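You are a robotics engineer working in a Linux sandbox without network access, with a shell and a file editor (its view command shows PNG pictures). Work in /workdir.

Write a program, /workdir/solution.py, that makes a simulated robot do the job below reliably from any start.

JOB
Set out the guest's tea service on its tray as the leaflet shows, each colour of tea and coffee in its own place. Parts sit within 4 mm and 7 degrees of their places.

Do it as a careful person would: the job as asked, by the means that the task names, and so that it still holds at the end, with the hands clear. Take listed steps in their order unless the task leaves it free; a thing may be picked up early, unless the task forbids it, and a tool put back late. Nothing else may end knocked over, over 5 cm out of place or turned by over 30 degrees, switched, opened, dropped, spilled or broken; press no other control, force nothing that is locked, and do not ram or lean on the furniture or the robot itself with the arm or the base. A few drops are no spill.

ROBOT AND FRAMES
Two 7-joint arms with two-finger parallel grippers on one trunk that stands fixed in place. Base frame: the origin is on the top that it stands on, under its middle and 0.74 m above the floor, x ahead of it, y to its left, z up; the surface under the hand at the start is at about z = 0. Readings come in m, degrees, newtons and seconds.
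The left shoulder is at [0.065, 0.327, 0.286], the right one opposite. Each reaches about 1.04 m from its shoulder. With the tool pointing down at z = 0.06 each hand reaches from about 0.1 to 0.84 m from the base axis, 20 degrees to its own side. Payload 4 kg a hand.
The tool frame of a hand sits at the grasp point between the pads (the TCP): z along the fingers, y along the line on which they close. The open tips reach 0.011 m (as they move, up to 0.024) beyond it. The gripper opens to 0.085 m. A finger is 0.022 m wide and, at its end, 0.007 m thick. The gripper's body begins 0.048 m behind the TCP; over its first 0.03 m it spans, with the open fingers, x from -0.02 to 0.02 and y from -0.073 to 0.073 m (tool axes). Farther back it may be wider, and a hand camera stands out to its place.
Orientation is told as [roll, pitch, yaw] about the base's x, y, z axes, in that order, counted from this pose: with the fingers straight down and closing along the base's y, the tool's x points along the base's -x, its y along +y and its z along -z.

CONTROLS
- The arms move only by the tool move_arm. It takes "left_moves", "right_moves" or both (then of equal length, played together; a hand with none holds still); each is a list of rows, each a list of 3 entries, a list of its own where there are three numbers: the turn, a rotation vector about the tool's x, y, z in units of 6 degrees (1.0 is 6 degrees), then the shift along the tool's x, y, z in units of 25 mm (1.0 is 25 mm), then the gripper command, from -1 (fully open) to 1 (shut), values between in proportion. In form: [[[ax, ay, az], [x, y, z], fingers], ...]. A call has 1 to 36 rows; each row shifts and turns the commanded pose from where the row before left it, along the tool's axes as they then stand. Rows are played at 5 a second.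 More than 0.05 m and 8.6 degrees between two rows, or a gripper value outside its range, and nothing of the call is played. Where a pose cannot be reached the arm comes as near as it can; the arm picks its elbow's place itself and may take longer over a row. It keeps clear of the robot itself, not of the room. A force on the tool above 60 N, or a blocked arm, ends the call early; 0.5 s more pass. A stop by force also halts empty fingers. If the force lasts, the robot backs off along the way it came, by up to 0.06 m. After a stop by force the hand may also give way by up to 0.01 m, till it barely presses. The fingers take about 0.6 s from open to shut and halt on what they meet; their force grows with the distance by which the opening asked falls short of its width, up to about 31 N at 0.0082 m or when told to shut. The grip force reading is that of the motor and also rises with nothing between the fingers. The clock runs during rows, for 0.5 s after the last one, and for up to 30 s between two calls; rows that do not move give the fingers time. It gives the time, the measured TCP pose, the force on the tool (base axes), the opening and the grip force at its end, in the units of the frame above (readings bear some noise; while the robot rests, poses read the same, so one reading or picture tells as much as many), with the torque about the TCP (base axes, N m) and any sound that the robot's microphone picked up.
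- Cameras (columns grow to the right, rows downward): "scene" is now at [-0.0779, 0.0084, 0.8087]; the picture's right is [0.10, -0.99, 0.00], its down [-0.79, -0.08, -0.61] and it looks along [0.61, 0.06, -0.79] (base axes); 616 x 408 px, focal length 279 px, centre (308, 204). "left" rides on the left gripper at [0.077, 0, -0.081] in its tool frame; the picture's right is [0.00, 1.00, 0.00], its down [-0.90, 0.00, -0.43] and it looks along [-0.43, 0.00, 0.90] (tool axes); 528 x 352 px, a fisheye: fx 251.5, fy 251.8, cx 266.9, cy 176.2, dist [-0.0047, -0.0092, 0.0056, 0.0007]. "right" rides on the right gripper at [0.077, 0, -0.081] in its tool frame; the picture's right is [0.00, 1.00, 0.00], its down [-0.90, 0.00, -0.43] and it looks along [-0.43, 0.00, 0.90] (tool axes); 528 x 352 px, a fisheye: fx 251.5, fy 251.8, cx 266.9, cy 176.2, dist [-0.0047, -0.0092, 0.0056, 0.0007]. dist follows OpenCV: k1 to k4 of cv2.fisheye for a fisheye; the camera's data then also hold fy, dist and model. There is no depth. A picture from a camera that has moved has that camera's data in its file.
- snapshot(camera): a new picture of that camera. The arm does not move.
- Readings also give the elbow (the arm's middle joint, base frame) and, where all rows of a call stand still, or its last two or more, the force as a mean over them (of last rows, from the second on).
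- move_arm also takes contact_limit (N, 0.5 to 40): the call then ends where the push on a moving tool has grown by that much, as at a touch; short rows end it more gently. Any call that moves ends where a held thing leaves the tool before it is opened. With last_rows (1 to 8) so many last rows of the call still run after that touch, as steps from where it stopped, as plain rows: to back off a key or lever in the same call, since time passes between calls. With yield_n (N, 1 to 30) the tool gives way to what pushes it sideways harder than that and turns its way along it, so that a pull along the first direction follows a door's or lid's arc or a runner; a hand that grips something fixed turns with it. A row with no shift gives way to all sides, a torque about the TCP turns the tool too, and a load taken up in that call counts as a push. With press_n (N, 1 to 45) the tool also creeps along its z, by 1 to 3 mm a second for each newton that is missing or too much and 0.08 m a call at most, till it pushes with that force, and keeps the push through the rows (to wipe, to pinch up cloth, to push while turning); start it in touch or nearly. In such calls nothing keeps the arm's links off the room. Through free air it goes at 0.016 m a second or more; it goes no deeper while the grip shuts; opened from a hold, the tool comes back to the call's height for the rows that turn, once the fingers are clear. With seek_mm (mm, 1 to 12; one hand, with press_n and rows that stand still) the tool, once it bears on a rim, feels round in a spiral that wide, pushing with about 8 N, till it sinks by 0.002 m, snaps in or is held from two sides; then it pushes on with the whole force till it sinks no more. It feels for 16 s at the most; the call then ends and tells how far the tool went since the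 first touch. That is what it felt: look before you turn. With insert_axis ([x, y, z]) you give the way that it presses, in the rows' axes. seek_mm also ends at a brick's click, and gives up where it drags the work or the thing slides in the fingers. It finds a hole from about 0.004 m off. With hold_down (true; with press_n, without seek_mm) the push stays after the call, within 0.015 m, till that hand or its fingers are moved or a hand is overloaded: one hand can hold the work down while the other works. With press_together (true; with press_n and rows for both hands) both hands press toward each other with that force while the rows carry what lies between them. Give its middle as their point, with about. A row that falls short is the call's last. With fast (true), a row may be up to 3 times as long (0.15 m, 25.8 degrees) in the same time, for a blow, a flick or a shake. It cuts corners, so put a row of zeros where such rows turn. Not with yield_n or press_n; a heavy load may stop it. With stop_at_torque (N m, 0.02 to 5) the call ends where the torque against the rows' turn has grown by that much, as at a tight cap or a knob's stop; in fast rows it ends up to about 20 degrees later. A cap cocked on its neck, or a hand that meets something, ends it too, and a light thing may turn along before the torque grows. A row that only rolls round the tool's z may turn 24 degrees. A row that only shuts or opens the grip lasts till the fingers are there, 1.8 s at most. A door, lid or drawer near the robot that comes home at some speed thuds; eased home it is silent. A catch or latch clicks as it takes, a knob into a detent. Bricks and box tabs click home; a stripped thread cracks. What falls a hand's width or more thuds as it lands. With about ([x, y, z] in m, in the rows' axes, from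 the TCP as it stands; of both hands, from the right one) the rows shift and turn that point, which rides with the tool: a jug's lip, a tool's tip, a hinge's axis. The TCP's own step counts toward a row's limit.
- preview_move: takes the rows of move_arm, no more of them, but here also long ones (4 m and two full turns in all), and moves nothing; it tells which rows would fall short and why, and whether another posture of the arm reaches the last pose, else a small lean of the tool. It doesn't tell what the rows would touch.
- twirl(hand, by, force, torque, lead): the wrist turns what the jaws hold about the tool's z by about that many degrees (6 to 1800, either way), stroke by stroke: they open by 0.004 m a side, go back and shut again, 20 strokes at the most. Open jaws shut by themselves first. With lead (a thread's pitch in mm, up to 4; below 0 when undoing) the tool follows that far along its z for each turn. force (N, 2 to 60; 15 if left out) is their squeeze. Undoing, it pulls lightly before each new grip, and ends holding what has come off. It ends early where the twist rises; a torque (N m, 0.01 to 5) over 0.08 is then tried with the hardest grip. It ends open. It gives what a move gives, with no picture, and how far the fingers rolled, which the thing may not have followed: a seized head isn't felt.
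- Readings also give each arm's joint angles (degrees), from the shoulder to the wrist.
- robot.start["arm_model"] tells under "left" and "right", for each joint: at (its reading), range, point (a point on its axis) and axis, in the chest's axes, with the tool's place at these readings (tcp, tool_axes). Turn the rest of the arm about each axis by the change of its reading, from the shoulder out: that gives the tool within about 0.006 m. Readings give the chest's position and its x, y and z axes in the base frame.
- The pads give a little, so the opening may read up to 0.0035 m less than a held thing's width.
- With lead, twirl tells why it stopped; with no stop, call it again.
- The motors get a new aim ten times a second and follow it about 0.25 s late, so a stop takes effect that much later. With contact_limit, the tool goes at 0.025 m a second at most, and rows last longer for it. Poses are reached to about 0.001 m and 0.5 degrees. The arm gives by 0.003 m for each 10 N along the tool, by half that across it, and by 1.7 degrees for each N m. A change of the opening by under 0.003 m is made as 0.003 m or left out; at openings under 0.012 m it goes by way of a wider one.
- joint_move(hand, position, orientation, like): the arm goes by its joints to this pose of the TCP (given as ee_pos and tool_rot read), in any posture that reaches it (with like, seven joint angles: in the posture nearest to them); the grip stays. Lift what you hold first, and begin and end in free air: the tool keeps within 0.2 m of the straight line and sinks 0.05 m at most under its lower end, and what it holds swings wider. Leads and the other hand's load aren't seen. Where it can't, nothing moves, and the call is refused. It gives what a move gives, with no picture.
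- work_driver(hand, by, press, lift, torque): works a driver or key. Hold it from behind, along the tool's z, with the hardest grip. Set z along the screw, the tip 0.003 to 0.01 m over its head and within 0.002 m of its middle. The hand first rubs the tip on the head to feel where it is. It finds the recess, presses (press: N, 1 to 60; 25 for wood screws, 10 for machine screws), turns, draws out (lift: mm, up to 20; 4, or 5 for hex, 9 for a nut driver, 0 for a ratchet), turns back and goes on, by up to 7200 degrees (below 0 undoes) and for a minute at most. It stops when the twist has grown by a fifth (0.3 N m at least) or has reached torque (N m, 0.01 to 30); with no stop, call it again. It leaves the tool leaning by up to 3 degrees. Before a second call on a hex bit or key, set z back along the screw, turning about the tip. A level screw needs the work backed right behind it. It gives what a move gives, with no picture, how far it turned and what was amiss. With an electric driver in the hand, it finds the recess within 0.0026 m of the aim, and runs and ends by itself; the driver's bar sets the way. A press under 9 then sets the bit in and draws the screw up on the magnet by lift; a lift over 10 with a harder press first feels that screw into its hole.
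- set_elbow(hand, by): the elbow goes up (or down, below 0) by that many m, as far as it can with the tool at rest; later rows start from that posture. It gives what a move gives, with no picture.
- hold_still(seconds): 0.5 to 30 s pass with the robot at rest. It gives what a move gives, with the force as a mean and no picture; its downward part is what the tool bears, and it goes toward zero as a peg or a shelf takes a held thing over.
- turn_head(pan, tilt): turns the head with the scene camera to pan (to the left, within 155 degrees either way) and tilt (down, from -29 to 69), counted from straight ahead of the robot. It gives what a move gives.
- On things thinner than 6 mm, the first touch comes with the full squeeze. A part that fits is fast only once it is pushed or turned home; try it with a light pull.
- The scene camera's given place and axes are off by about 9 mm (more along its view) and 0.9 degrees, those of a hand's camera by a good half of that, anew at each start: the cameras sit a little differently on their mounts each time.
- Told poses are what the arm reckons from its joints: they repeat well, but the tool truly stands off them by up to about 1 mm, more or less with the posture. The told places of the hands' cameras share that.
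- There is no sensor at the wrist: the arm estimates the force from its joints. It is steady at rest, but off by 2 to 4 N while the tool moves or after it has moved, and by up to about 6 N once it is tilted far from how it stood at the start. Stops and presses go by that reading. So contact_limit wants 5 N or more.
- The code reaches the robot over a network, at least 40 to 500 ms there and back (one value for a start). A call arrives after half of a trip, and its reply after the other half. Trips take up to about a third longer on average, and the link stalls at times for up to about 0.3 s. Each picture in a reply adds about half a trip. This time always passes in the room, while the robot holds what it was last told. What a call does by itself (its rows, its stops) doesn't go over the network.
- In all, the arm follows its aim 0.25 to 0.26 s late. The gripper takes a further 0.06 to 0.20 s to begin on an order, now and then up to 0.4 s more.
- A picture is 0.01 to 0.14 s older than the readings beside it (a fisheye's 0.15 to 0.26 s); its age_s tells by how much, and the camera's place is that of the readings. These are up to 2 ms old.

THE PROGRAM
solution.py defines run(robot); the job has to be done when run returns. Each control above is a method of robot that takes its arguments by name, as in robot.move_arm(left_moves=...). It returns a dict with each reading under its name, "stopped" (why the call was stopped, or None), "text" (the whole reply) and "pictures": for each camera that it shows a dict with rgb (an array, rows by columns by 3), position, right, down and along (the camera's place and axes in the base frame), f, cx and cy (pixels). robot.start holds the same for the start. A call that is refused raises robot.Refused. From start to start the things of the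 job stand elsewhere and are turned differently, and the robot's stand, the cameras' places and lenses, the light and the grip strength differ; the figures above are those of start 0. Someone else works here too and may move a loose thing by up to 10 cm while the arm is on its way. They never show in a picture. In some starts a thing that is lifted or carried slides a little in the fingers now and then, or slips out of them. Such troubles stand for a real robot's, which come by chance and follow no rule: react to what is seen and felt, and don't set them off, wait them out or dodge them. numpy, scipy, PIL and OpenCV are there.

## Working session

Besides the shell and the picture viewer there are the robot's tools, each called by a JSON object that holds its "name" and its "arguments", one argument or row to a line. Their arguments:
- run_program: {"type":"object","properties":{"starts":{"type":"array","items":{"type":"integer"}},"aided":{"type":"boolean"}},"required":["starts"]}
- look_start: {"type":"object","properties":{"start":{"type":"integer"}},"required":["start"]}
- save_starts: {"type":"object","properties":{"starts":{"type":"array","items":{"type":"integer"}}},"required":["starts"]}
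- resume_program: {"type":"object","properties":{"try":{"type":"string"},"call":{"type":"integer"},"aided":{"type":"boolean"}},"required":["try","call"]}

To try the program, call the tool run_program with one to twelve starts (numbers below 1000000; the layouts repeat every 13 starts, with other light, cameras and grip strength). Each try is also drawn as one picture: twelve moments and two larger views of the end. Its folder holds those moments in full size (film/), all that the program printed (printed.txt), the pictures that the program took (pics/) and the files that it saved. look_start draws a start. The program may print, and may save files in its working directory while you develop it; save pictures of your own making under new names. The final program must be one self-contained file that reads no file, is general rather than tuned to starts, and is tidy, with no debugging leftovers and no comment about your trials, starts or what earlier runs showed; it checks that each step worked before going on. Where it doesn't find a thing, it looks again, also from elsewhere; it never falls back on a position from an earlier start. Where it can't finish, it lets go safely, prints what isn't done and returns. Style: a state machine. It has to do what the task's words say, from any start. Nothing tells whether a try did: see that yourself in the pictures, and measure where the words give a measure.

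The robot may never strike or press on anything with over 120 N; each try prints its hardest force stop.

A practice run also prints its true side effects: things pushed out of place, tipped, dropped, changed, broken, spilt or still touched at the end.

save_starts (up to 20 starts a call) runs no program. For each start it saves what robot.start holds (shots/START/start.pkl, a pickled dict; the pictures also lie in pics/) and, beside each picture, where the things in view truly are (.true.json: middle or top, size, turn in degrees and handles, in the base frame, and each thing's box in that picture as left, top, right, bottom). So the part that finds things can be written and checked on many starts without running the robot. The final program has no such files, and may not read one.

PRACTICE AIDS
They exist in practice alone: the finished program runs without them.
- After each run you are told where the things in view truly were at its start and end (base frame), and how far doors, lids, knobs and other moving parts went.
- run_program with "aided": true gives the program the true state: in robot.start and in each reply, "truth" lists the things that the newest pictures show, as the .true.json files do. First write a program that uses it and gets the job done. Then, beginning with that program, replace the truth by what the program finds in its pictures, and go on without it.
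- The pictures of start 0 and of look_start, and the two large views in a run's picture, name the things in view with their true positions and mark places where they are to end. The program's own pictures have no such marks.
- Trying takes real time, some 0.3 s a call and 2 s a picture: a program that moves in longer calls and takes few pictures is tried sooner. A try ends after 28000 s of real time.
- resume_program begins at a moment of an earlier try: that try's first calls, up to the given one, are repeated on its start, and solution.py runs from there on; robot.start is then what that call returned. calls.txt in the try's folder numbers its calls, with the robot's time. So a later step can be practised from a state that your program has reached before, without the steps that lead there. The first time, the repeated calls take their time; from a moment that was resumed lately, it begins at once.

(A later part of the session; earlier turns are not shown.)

```bash
cd /workdir && ls && wc -l src/*.py
```

```text
build.sh
calls.py
dev.py
dev.sh
devlib.py
devser.py
devwrap.py
dimfit.py
e1.py
e2.py
e3.py
e4.py
e5.py
e5a.py
ed.py
ends.py
fitlib.py
geo.py
kin.py
lean.py
logs.py
lst.py
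mont.py
p1.py
p2.py
p3.py
pics
replay.py
resume.txt
runs
seats.py
shapefit.py
shots
slips.py
solution.py
src
src_v1
src_v2
src_v3
src_v4
start0
t.py
t10.py
t11.py
t12.py
t13.py
t14.py
t15.py
t16.py
t17.py
t18.py
t19.py
t2.py
t20.py
t21.py
t22.py
t23.py
t24.py
t25.py
t26.py
t27.py
t28.py
t29.py
t3.py
t30.py
t31.py
t32.py
t33.py
t34.py
t35.py
t36.py
t37.py
t38.py
t39.py
t4.py
t40.py
t41.py
t42.py
t43.py
t44.py
t45.py
t46.py
t47.py
t48.py
t49.py
t5.py
t50.py
t51.py
t52.py
t53.py
t54.py
t55.py
t56.py
t57.py
t58.py
t59.py
t6.py
t60.py
t61.py
t7.py
t8.py
t9.py
tr.sh
traycal.pkl
traycal.py
traycal2.py
v
   108 src/a_base.py
   239 src/b_shapes.py
   265 src/c_arm.py
   256 src/d_vision.py
   158 src/e_parts.py
   380 src/f_finding.py
   258 src/g_planning.py
   560 src/h_job.py
  2224 total
```

```bash
cd /workdir && cat src/a_base.py src/b_shapes.py src/c_arm.py
```

```text
"""Sets out the guest's tea service on its tray, step by step as the leaflet shows."""

import itertools
from collections import Counter
from dataclasses import dataclass, replace
from enum import Enum, auto
from functools import lru_cache

import cv2
import numpy as np
from scipy import ndimage
from scipy.spatial.transform import Rotation

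MM = 0.001
EX, EY, EZ = np.eye(3)
DOWN = np.diag([-1.0, 1.0, -1.0])


class Trouble(Exception):
    """A step did not go as planned."""


# --------------------------------------------------------------------------- geometry

def turn(vector):
    """The rotation matrix of a rotation vector."""
    return cv2.Rodrigues(np.asarray(vector, float))[0]


def turn_of(matrix):
    """The rotation vector of a rotation matrix."""
    return Rotation.from_matrix(matrix).as_rotvec()


def about(axis, degrees):
    return turn(np.asarray(axis, float) * np.radians(degrees))


def unit(v):
    return v / np.maximum(np.linalg.norm(v, axis=-1, keepdims=True), 1e-12)


def wrap(degrees, period=360.0):
    return (degrees + period / 2) % period - period / 2


def heading(v):
    return float(np.degrees(np.arctan2(v[1], v[0])))


def angle_between(a, b):
    return float(np.degrees(np.arccos(np.clip(unit(a) @ unit(b), -1, 1))))


class Pose:
    """A rigid placement: origin p and axes R."""

    def __init__(self, p=(0, 0, 0), R=None):
        self.p = np.array(p, float)
        self.R = np.eye(3) if R is None else np.array(R, float)

    def __matmul__(self, other):
        return Pose(self.p + self.R @ other.p, self.R @ other.R)

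    def __call__(self, points):
        return np.asarray(points) @ self.R.T + self.p

    @property
    def inverse(self):
        return Pose(-self.R.T @ self.p, self.R.T)

    @property
    def yaw(self):
        return heading(self.R[:, 0])

    @property
    def tilt(self):
        return angle_between(self.R[:, 2], EZ)

    def shifted(self, by):
        return Pose(self.p + by, self.R)

    def apart(self, other, points):
        """How far the points move, at the most, from this pose to the other."""
        return float(np.linalg.norm(self(points) - other(points), axis=1).max())

    def at_height(self, z):
        return Pose([self.p[0], self.p[1], z], self.R)

    def turned(self, vector, pivot):
        R = turn(vector)
        return Pose(pivot + R @ (self.p - pivot), R @ self.R)


def level(x, y, z, yaw=0.0):
    return Pose([x, y, z], about(EZ, yaw))


def pointing(yaw, pitch=0.0):
    """Tool axes: fingers down, turned by yaw; a positive pitch swings the tips toward the camera's side."""
    return about(EZ, yaw) @ about(EY, pitch) @ DOWN


def lean_and_twist(R):
    """Splits tool axes into a lean from the vertical (a rotation vector) and the yaw before it."""
    lean = unit(np.cross(-EZ, R[:, 2])) * np.radians(angle_between(-EZ, R[:, 2]))
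    return lean, heading((turn(-lean) @ R @ DOWN)[:, 0])


# --------------------------------------------------------------------------- shapes (given in mm)

def strokes(corners, spacing):
    """Points and tangents along the lines between pairs of corners."""
    points, tangents = [], []
    for a, b in corners:
        a, b = np.array(a, float) * MM, np.array(b, float) * MM
        count = max(1, int(np.linalg.norm(b - a) / spacing + 0.37))
        points.append(a + (b - a) * ((np.arange(count) + 0.5) / count)[:, None])
        tangents.append(np.tile(unit(b - a), (count, 1)))
    return np.vstack(points), np.vstack(tangents)


def circle(radius, z, spacing, centre=(0, 0)):
    """Points and tangents around a level circle."""
    count = max(8, int(2 * np.pi * radius * MM / spacing))
    angles = np.arange(count) * 2 * np.pi / count
    out = np.c_[np.cos(angles), np.sin(angles), np.zeros(count)]
    return (out * radius + [*centre, z]) * MM, np.cross(EZ, out)


class Block:
    """A box between two corners; marks are lines that are printed on it."""

    def __init__(self, low, high, marks=()):
        self.middle = (np.array(low) + high) / 2 * MM
        self.half = (np.array(high) - low) / 2 * MM
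        corners = list(itertools.product(*zip(low, high)))
        borders = [(corners[i], corners[i | bit]) for i in range(8) for bit in (1, 2, 4) if not i & bit]
        self.skin, self.lines = strokes(borders, 5 * MM)[0], strokes([*borders, *marks], 5 * MM)

    def distance(self, points):
        d = np.abs(points - self.middle) - self.half
        return np.linalg.norm(np.maximum(d, 0), axis=-1) + np.minimum(d.max(axis=-1), 0)

    def edges(self, eye):
        return self.lines


class Lathe:
    """A solid of revolution: a profile of (radius, height) from axis to axis.

    Its rings show as edges; its walls, and the bend between two of them, show only in outline."""

    def __init__(self, profile, rings, walls, bend=None):
        profile = np.array(profile, float)
        self.start, self.step = profile[:-1] * MM, np.diff(profile, axis=0) * MM
        rings = [circle(*(profile[r] if isinstance(r, int) else r), 4.5 * MM) for r in rings]
        self.rings = [np.vstack(part) for part in zip(*rings)]
        self.skin = np.vstack([circle(r, z, 6 * MM)[0] for r, z in profile if r])
        self.walls = strokes([(profile[i], profile[i + 1]) for i in walls], 4 * MM) if walls else None
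        self.bend = bend and (*circle(*profile[bend], 4.5 * MM), self.step[bend - 1:bend + 1])

    def distance(self, points):
        r, z = np.hypot(points[..., 0], points[..., 1])[..., None], points[..., 2:]
        a, b = r - self.start[:, 0], z - self.start[:, 1]
        dr, dz = self.step.T
        s = np.clip((a * dr + b * dz) / (dr * dr + dz * dz), 0, 1)
        size = np.sqrt(((a - s * dr) ** 2 + (b - s * dz) ** 2).min(axis=-1))
        crossings = ((b >= 0) != (b >= dz)) & ((b * dr - a * dz) * dz > 0)
        return np.where(crossings.sum(axis=-1) % 2, -size, size)

    def edges(self, eye):
        if self.walls is None:
            return self.rings
        (r, z), (dr, dz) = self.walls[0].T, self.walls[1].T
        cosine = (r + dr / dz * (eye[2] - z)) / max(np.hypot(eye[0], eye[1]), 1e-6)
        points, tangents = [self.rings[0]], [self.rings[1]]
        for side in (-1, 1):
            angle = np.arctan2(eye[1], eye[0]) + side * np.arccos(np.clip(cosine, -1, 1))
            c, s, real = np.cos(angle), np.sin(angle), np.abs(cosine) < 0.95
            points.append(np.c_[r * c, r * s, z][real])
            tangents.append(np.c_[dr * c, dr * s, dz][real])
        if self.bend:
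            ring, along, slopes = self.bend
            below, above = (((eye - ring) * (dz * np.cross(along, EZ) - dr * EZ)).sum(axis=1) for dr, dz in slopes)
            points.append(ring[below * above < 0])
            tangents.append(along[below * above < 0])
        return np.vstack(points), np.vstack(tangents)


class Tube:
    """A bent rod."""

    def __init__(self, path, radius):
        self.points, self.tangents = strokes(zip(path[:-1], path[1:]), 2.5 * MM)
        self.radius = radius * MM
        self.skin = np.vstack([self.edges(eye)[0] for eye in (EX, EY)])

    def distance(self, points):
        return np.linalg.norm(points[..., None, :] - self.points, axis=-1).min(axis=-1) - self.radius

    def edges(self, eye):
        side = unit(np.cross(self.tangents, eye - self.points)) * self.radius
        return np.vstack([self.points + side, self.points - side]), np.vstack([self.tangents] * 2)


class Slabs:
    """A convex outline in (y, z), counterclockwise, drawn out between two values of x and mirrored across y = 0."""

    def __init__(self, span, outline, spacing):
        self.span, outline = np.array(span) * MM, np.array(outline, float)
        self.normals = unit(np.roll(outline, -1, axis=0) - outline)[:, ::-1] * [1, -1]
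        self.offsets = (self.normals * outline).sum(axis=1) * MM
        self.corners = np.array([[(x, side * y, z) for x in span for y, z in outline] for side in (-1, 1)]) * MM
        n = len(outline)
        pairs = [(i, i + n) for i in range(n)] + [(k + i, k + (i + 1) % n) for k in (0, n) for i in range(n)]
        lines = [(half[i] / MM, half[j] / MM) for half in self.corners for i, j in pairs]
        self.skin = np.vstack([strokes(lines, spacing * MM)[0], *self.corners])

    def distance(self, points):
        flat = (np.c_[np.abs(points[:, 1]), points[:, 2]] @ self.normals.T - self.offsets).max(axis=1)
        along = np.maximum(self.span[0] - points[:, 0], points[:, 0] - self.span[1])
        return np.where((flat > 0) & (along > 0), np.hypot(flat, along), np.maximum(flat, along))


class Solid:
    """A union of pieces in one frame; its colour is judged at the points of its core."""

    two_toned = False

    def __init__(self, *pieces, core=None):
        self.pieces = pieces
        self.skin = np.vstack([piece.skin for piece in pieces])
        self.middle = (self.skin.min(axis=0) + self.skin.max(axis=0)) / 2
        self.reach = np.linalg.norm(self.skin - self.middle, axis=1).max()
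        spread = self.skin[np.linspace(0, len(self.skin) - 1, 40).astype(int)] - self.middle
        self.core = self.middle + spread * np.resize([0.25, 0.5, 0.75], 40)[:, None] if core is None else core

    def distance(self, points):
        return np.min([piece.distance(points) for piece in self.pieces], axis=0)

    def edges(self, eye):
        return [np.vstack(part) for part in zip(*(piece.edges(eye) for piece in self.pieces))]

    def hides(self, points, eye, slack=0.5 * MM):
        """Which of the points lie behind the solid, seen from eye."""
        ray = unit(eye - points)
        along = ((self.middle - points) * ray).sum(axis=1)
        miss = np.linalg.norm(points + along[:, None] * ray - self.middle, axis=1)
        hidden = np.zeros(len(points), bool)
        live = np.flatnonzero(miss < self.reach)
        depth = np.maximum(along - self.reach, 1.2 * MM)
        for _ in range(14):
            if not live.size:
                break
            gap = self.distance(points[live] + depth[live, None] * ray[live])
            hidden[live] = gap < -slack
            depth[live] += np.maximum(gap + 1.2 * MM, 0.3 * depth[live].clip(max=8 * MM))
            live = live[(gap >= -slack) & (depth[live] < along[live] + self.reach)]
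        return hidden

    def outline(self, eye):
        """Points and tangents of the edges that can be seen from eye."""
        points, tangents = self.edges(eye)
        seen = ~self.hides(points, eye)
        return points[seen], tangents[seen]


# The tray's frame: origin under its middle, x toward the guest (the saucers' side), y toward the tea box's side.
FLOOR, FRONT_DECK, REAR_DECK, BOX_TOP = 9.0, 15.0, 27.0, 34.0
BOX = (-71.0, 108.0)
CARD_SLOT = (-80.0, 10.0)
SAUCER_POCKETS = [(66.0, -108.0), (66.0, 2.0)]
BOTTLE_POCKETS = [(-75.0, -128.0), (-75.0, -62.0)]
CAPSULE_ROWS = {"milk pot": 4.0, "teal capsule": 52.0, "gold capsule": 100.0}
CAPSULE_COLUMNS = (86.0, 139.0)


class Tray(Solid):
    """The tray. Its outline runs so that, seen from above, the darker side of each edge is on the right."""

    two_toned = True

    def __init__(self):
        x, y = BOX
        walls = [Block((x + a, y + b, 0), (x + c, y + d, BOX_TOP)) for a, b, c, d in
                 [(-52, -52, -45, 52), (45, -52, 52, 52), (-52, -52, 52, -45), (-52, 45, 52, 52)]]
        super().__init__(Block((-130, -170, 0), (130, 170, FLOOR)), Block((-19, -170, 0), (130, 170, FRONT_DECK)),
                         Block((-130, -170, 0), (-19, 51, REAR_DECK)), *walls)
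        self.walls = Solid(*walls)
        pockets = [(centre, 29.0, FRONT_DECK) for centre in SAUCER_POCKETS]
        pockets += [(centre, 25.9, REAR_DECK) for centre in BOTTLE_POCKETS]
        pockets += [((row, column), 16.2 if name == "milk pot" else 19.2, FRONT_DECK)
                    for name, row in CAPSULE_ROWS.items() for column in CAPSULE_COLUMNS]
        self.rims = [np.vstack(part) for part in zip(*(circle(r, z, 5 * MM, centre) for centre, r, z in pockets))]
        u, v = CARD_SLOT
        self.slot = strokes([((u + 2.6 * s, v + 28 * s, REAR_DECK), (u + 2.6 * s, v - 28 * s, REAR_DECK)) for s in (-1, 1)]
                            + [((u - s, v + 31 * s, REAR_DECK), (u + s, v + 31 * s, REAR_DECK)) for s in (-1, 1)], 4 * MM)
        self.borders = strokes([((130, 165, FRONT_DECK), (130, -165, FRONT_DECK)),
                                ((125, -170, FRONT_DECK), (-12, -170, FRONT_DECK)),
                                ((-25, -170, REAR_DECK), (-125, -170, REAR_DECK)),
                                ((-130, -165, REAR_DECK), (-130, 45, REAR_DECK)),
                                ((-12, 170, FRONT_DECK), (125, 170, FRONT_DECK))], 10 * MM)
        corners = [np.array([x + a, y + b, BOX_TOP]) for a, b in ((45, 45), (45, -45), (-45, -45), (-45, 45))]
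        self.lips = strokes([(a + (b - a) * s, a + (b - a) * (s + 0.36))
                             for a, b in zip(corners, corners[1:] + corners[:1]) for s in (0.08, 0.56)], 4 * MM)

    def outline(self, eye):
        def facing(edge):
            return (unit(eye - edge[0]) * np.cross(edge[1], EZ)).sum(axis=1)

        floors = (np.c_[self.rims[0][:, :2], np.full(len(self.rims[0]), FLOOR * MM)], self.rims[1])
        chosen = [(self.rims, facing(self.rims) > 0.05), (floors, facing(self.rims) < -0.15),
                  (self.slot, slice(None)), (self.borders, facing(self.borders) > 0.03),
                  (self.lips, facing(self.lips) > 0.12)]
        points, tangents = (np.vstack([edge[k][keep] for edge, keep in chosen]) for k in (0, 1))
        seen = points[:, 2] > (BOX_TOP - 1) * MM
        seen[~seen] = ~self.walls.hides(points[~seen], eye, slack=0.0)
        return points[seen], tangents[seen]


TRAY = Tray()

LOWER_DIVIDER = Solid(Block((-48.5, -1.5, 0), (48.5, 1.5, 32)))
UPPER_DIVIDER = Solid(Block((-48.5, -1.5, 0), (48.5, 1.5, 40)))
CARD = Solid(Block((-30, -2, 0), (30, 2, 85)))
LABELS = [np.array([(19, -16, z), (19, 16, z)]) @ about(EZ, yaw) for z in (18, 35.7) for yaw in (0, 90, 180, 270)]
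CARTON = Solid(Block((-19, -19, 0), (19, 19, 50), LABELS))
CAPSULE = Solid(Lathe([(0, 0), (18.1, 0), (18.1, 1), (14.9, 1), (13.4, 22.8), (5.8, 28.5), (0, 28.5)],
                      rings=[2, 4, 5], walls=[3, 4]))
MILK_POT = Solid(Lathe([(0, 0), (13.6, 0), (16.3, 25), (18.4, 25), (18.4, 26), (0, 26)],
                       rings=[1, 4, (16.3, 26), (13.8, 26)], walls=[1]))
BOTTLE = Solid(Lathe([(0, 0), (25.2, 0), (25.2, 85), (12.1, 113), (12.1, 119), (14.5, 119), (14.5, 132), (0, 132)],
                     rings=[1, 5, 6, (25.2, 32.5), (25.2, 73)], walls=[1, 2, 5]))
SAUCER = Solid(Lathe([(0, 0), (28, 0), (28, 8.3), (52.2, 17), (52.2, 20), (19.9, 12), (19.9, 9), (0, 9)],
                     rings=[4, 5], walls=[]))
CUP_BODY = Solid(Lathe([(0, 0), (17.6, 0), (26.3, 15), (29.2, 56), (26.1, 56), (23.3, 16), (15, 4), (0, 4)],
                       rings=[1, 3, 4], walls=[1, 2], bend=2))
HANDLE = Solid(Tube([(27, 0, 47), (37, 0, 47), (42, 0, 41), (42, 0, 27), (37, 0, 21), (25, 0, 21)], 3))
CUP = Solid(*CUP_BODY.pieces, *HANDLE.pieces)
CASE = Solid(Block((-120, -85, 0), (120, 85, 60)))
BOOKLET = Solid(Block((-26, -8, 0), (26, 8, 81)), core=strokes([((-22, 0, 81), (22, 0, 81))], 3 * MM)[0])
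BEAKER = Solid(Lathe([(0, 0), (26, 0), (25.5, 77), (0, 77)], rings=[1, 2], walls=[1]), core=circle(14, 77, 6 * MM)[0])
HOLDER = Solid(Block((-22, -7, 0), (22, 7, 10)))
LEAFLET = Solid(Block((-297, -216, -1), (0, 216, 0)))
LEAFLET_STAND = Solid(Block((-305, -224, -15), (5, 224, 5)))
MAT = 9 * MM

# --------------------------------------------------------------------------- the arms

FULL_OPEN = 0.0852
STILL = [0.0, 0.0, 0.0]
TOUCH = 6.0
WRIST = 0.31
CAMERA = np.array([0.077, 0.0, -0.081])
GAZE = np.array([-0.43, 0.0, 0.903])

# Edges of the fully open pads in the tool's frame; the hand camera has the darker side of each on its right.
PAD_LINES = np.array([((7.8, 46.1, 6.5), (10.7, 44.1, -25.7)), ((10.6, 49.4, -24.4), (8.6, 51.0, -1.6)),
                      ((11.0, 44.8, -28.6), (11.0, 48.2, -28.3)), ((-10.3, 42.2, -18.3), (-7.7, 41.2, 4.4))])
PAD_EDGES = strokes([*PAD_LINES, *PAD_LINES[:, ::-1] * [1, -1, 1]], 1.5 * MM)


def tip_reach(opening):
    """How far the finger tips reach beyond the TCP at an opening, both in mm."""
    return float(np.interp(opening, [12, 25, 40, 60, 85.2], [24.5, 24.0, 22.4, 18.8, 11.1]))


@lru_cache(maxsize=None)
def hand(opening, closing_to=None):
    """The hand in the tool's frame at an opening (mm); with closing_to, the tips reach as far as they then will."""
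    tip, half = tip_reach(closing_to or opening), opening / 2
    elbow = 64 + 0.22 * half
    return Solid(
        Slabs((-11, 11), [(half, tip), (half, tip - 6), (half + 7, tip - 6), (half + 7, tip)], 4),
        Slabs((-11, 11), [(half, tip - 6), (half, tip - 38), (half + 13.5, tip - 38), (half + 13.5, tip - 6)], 5),
        Slabs((-19, 19), [(half, tip - 38), (5, -88), (elbow, -88), (elbow, tip - 92), (half + 27, tip - 45),
                          (half + 13.5, tip - 38)], 9),
        Slabs((-20, 20), [(0, -47), (0, -80), (42, -80), (22, -47)], 12),
        Slabs((-57, 45), [(0, -77), (0, -300), (45, -300), (45, -77)], 20),
        Slabs((45, 102), [(0, -74), (0, -135), (25, -135), (25, -74)], 14))


class Chain:
    """The kinematics of one arm."""

    def __init__(self, model, chest):
        self.zero = np.radians(model["at"])
        self.limits = np.array(model["range"], float)
        self.points = np.array(model["point"]) + chest
        self.axes = unit(np.array(model["axis"], float))
        axes = Rotation.from_matrix(np.array(model["tool_axes"]).T).as_matrix()
        self.tool = Pose(np.array(model["tcp"]) + chest, axes)
        self.shoulder = np.array([*self.points[0][:2], self.points[1][2]])
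        self.sense = float(np.sign(self.axes[0][2]))

    def forward(self, q):
        """The tool's pose, and the points and axes of the joints, at joint angles q (radians)."""
        R, t, points, axes = np.eye(3), np.zeros(3), [], []
        for point, axis, angle in zip(self.points, self.axes, q - self.zero):
            points.append(R @ point + t)
            axes.append(R @ axis)
            step = turn(axis * angle)
            t = t + R @ (point - step @ point)
            R = R @ step
        return Pose(t, R) @ self.tool, np.array(points), np.array(axes)

    def links(self, joints):
        """Points along the arm's links at these joint angles (degrees)."""
        points = self.forward(np.radians(joints))[1]
        return np.vstack([np.linspace(points[a], points[b], 12) for a, b in ((1, 3), (3, 5), (5, 6))])

    def posture(self, pose, margin=4.0):
        """Joint angles (degrees) with the elbow up that put the tool at pose, or None."""
        wrist = pose.p - WRIST * pose.R[:, 2] - self.shoulder
        if not 0.29 < np.linalg.norm(wrist) < 0.728:
            return None
        q = np.radians([0.0, 35.0, 0.0, 75.0, 0.0, 70.0, 0.0])
        q[0] = self.sense * np.radians(wrap(heading(wrist) - heading(self.forward(q)[0].p - self.shoulder)))
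        tool, _, axes = self.forward(q)
        q[6] = np.radians(wrap(heading(pose.R[:, 1]) - heading(tool.R[:, 1]))) * np.sign(axes[6][2])
        free = [0, 1, 3, 4, 5, 6]
        for _ in range(30):
            tool, points, axes = self.forward(q)
            error = np.r_[pose.p - tool.p, 0.3 * cv2.Rodrigues(pose.R @ tool.R.T)[0].ravel()]
            if np.linalg.norm(error) < 0.5 * MM:
                q = wrap(np.degrees(q))
                room = np.minimum(q - self.limits[:, 0], self.limits[:, 1] - q)
                return q if room.min() > margin and room[6] > 3 * margin and q[3] > 14 else None
            J = np.r_[np.cross(axes, tool.p - points).T, 0.3 * axes.T][:, free]
            step = np.linalg.solve(J.T @ J + 1e-5 * np.eye(6), J.T @ error)
            q[free] += step * min(1.0, 0.5 / np.abs(step).max())
        return None


class Rig:
    """The robot and its latest readings."""

    def __init__(self, robot):
        self.robot = robot
        self.readings = dict(robot.start)

    def call(self, control, **arguments):
        try:
            reply = getattr(self.robot, control)(**arguments)
        except self.robot.Refused as refusal:
            raise Trouble(f"{control} was refused: {refusal}") from None
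        self.readings.update(reply)
        return reply


class Arm:
    """One arm with its gripper and its hand camera.

    aimed and asked are the pose and the opening last commanded; mount is the camera's pose in the tool's frame."""

    def __init__(self, rig, side):
        self.rig, self.side = rig, side
        self.chain = Chain(rig.readings["arm_model"][side], np.array(rig.readings["chest position"]))
        self.aimed, self.asked = self.pose, FULL_OPEN
        self.mount, self.cast, self.calibrated = None, np.zeros(2), False
        self.home = Pose([0.36, np.copysign(0.55, self.chain.shoulder[1]), 0.38],
                         pointing(180 + np.copysign(35, self.chain.shoulder[1])))
        self.parked_partner = self.chain.links(self.chain.posture(self.home)) * [1, -1, 1]

    def reading(self, name):
        return self.rig.readings[f"{self.side}_{name}"]

    @property
    def pose(self):
        return Pose(self.reading("ee_pos"),
                    Rotation.from_euler("xyz", self.reading("tool_rot"), degrees=True).as_matrix() @ DOWN)

    @property
    def joints(self):
        return np.array(self.reading("joint angles"))

    @property
    def opening(self):
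        return self.reading("opening")

    @property
    def grip(self):
        return float(np.clip(1 - 2 * self.asked / FULL_OPEN, -1, 1))

    @property
    def holding(self):
        return self.opening - self.asked > 1 * MM

    def play(self, poses, rest=0, **options):
        """Runs the tool through poses, one to a row, then rests; tells why it was stopped, if it was."""
        poses = list(poses)
        while True:
            batch, poses = poses[:33], poses[33:]
            rows, last = [], self.aimed
            for pose in batch:
                step = last.inverse @ pose
                rows.append([(np.degrees(turn_of(step.R)) / 6).tolist(), (step.p / 0.025).tolist(), self.grip])
                last = pose
            if not poses:
                rows += [[STILL, STILL, self.grip]] * rest
            reply = self.rig.call("move_arm", **{f"{self.side}_moves": rows}, **options)
            stopped = reply["stopped"] or ("out of reach" if "out of reach" in reply["text"] else None)
            self.aimed = self.pose if stopped else last
            if stopped or not poses:
                return stopped

    def line(self, start, end, joints, pace):
        """Poses along a straight line, turning the way round that keeps the wrist off its stop."""
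        (lean0, twist0), (lean1, twist1) = lean_and_twist(start.R), lean_and_twist(end.R)
        spin = wrap(twist1 - twist0)
        if abs(spin) > 3 or np.linalg.norm(end.p - start.p) > 0.05:
            goal = self.chain.posture(end, margin=0)
            if goal is not None:
                swing = heading(end.p - self.chain.shoulder) - heading(start.p - self.chain.shoulder)
                excess = wrap(swing) + self.chain.sense * (goal[6] - joints[6]) - spin
                spin += np.copysign(360, excess) * (abs(excess) > 270)
                joints = goal
        count = max(np.linalg.norm(end.p - start.p) / pace,
                    (abs(spin) + np.degrees(np.linalg.norm(lean1 - lean0))) / 8)
        steps = np.ones(1) if count <= 1 else np.r_[0.5, np.ones(int(np.ceil(count - 1))), 0.5]
        return [Pose(start.p + s * (end.p - start.p), turn(lean0 + s * (lean1 - lean0)) @ pointing(twist0 + s * spin))
                for s in np.cumsum(steps) / steps.sum()], joints

    def off(self, goal):
        """How far the finger tips stand from where they would at goal."""
        return self.pose.apart(goal, [(0, -0.04, 0.02), (0, 0.04, 0.02)])

    def go(self, *goals, pace=0.03, rest=1):
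        """Moves through free air on straight lines, and checks that the tool has arrived."""
        poses, last, joints = [], self.aimed, self.joints
        for goal in goals:
            part, joints = self.line(last, goal, joints, pace)
            poses += part
            last = goal
        stopped = self.play(poses, rest)
        if not stopped and self.off(last) > 3 * MM:
            self.aimed = self.pose
            stopped = self.play(self.line(self.aimed, last, joints, pace)[0], rest)
        if stopped or self.off(last) > 6 * MM:
            self.aimed = self.pose
            raise Trouble(f"the {self.side} hand fell short: {stopped or 'it is held back'}")

    def feel(self, point, pace, force=TOUCH):
        """Shifts the tool toward the point until it touches something; tells how far short of the point it is."""
        start = self.aimed
        way, length = unit(point - start.p), np.linalg.norm(point - start.p)
        steps = np.linspace(0, length, min(int(length / pace) + 2, 34))[1:]
        if self.play([start.shifted(way * step) for step in steps], rest=1, contact_limit=force):
            self.aimed = Pose(self.pose.p, start.R)
        return float(way @ (point - self.pose.p))

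    def raised(self, pose, height):
        """The pose lifted to at least that height, drawn in and righted as far as the reach then asks."""
        (lean, twist), choices = lean_and_twist(pose.R), []
        for share in (1, 0.75, 0.5, 0.25, 0):
            high = Pose(pose.p, turn(share * lean) @ pointing(twist)).at_height(max(pose.p[2], height))
            wrist = high.p - WRIST * high.R[:, 2] - self.chain.shoulder
            beyond = np.hypot(*wrist[:2]) - np.sqrt(max(0.722 ** 2 - wrist[2] ** 2, 0.01))
            choices.append(high.shifted(-unit(wrist * [1, 1, 0]) * max(beyond, 0)))
            if np.linalg.norm(lean) < 0.1 or self.chain.posture(choices[-1], margin=1) is not None:
                return choices[-1]
        return choices[0]

    def sweep(self, goal):
        """The tool's poses on a swing to goal."""
        posture = self.chain.posture(goal, margin=0)
        if posture is None:
            return []
        return [self.chain.forward(q)[0] for q in np.radians(np.linspace(self.joints, posture, 24))]

    def swing(self, goal, splits=2):
        """Goes to goal by the joints, which also brings the elbow back up; a swing that is refused goes in halves."""
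        posture = self.chain.posture(goal, margin=0)
        if posture is None:
            raise Trouble(f"the {self.side} hand does not reach that far")
        angles = Rotation.from_matrix(goal.R @ DOWN).as_euler("xyz", degrees=True)
        try:
            self.rig.call("joint_move", hand=self.side, position=goal.p.tolist(), orientation=angles.tolist(),
                          like=posture.tolist())
        except Trouble:
            if not splits:
                raise
            for stage in (self.sweep(goal)[12], goal):
                self.swing(stage, splits - 1)
        self.aimed = goal
        if self.off(goal) > 4 * MM:
            self.aimed = self.pose
            raise Trouble(f"the {self.side} arm was stopped on its swing")

    def lift_elbow(self):
        self.rig.call("set_elbow", hand=self.side, by=0.2)

    def open_to(self, width, rest=2):
        self.asked = float(np.clip(width, 0, FULL_OPEN))
        return self.play([], rest)

    def close_on(self, width, squeeze):
        """Closes the jaws by squeeze beyond the width that they meet; tells whether that is about the given one."""
        met = width
        for _ in range(3):
            self.open_to(met - squeeze, rest=3)
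            if self.opening - self.asked > 0.6 * min(squeeze, 4 * MM):
                break
            met = self.opening - 1 * MM
        return self.holding and abs(self.opening - width) < 1.5 * MM + 0.15 * width

    def look(self):
        picture = self.rig.call("snapshot", camera=self.side)["pictures"][self.side]
        self.mount = self.mount or self.pose.inverse @ told_camera(picture)
        return View(picture, self)
```

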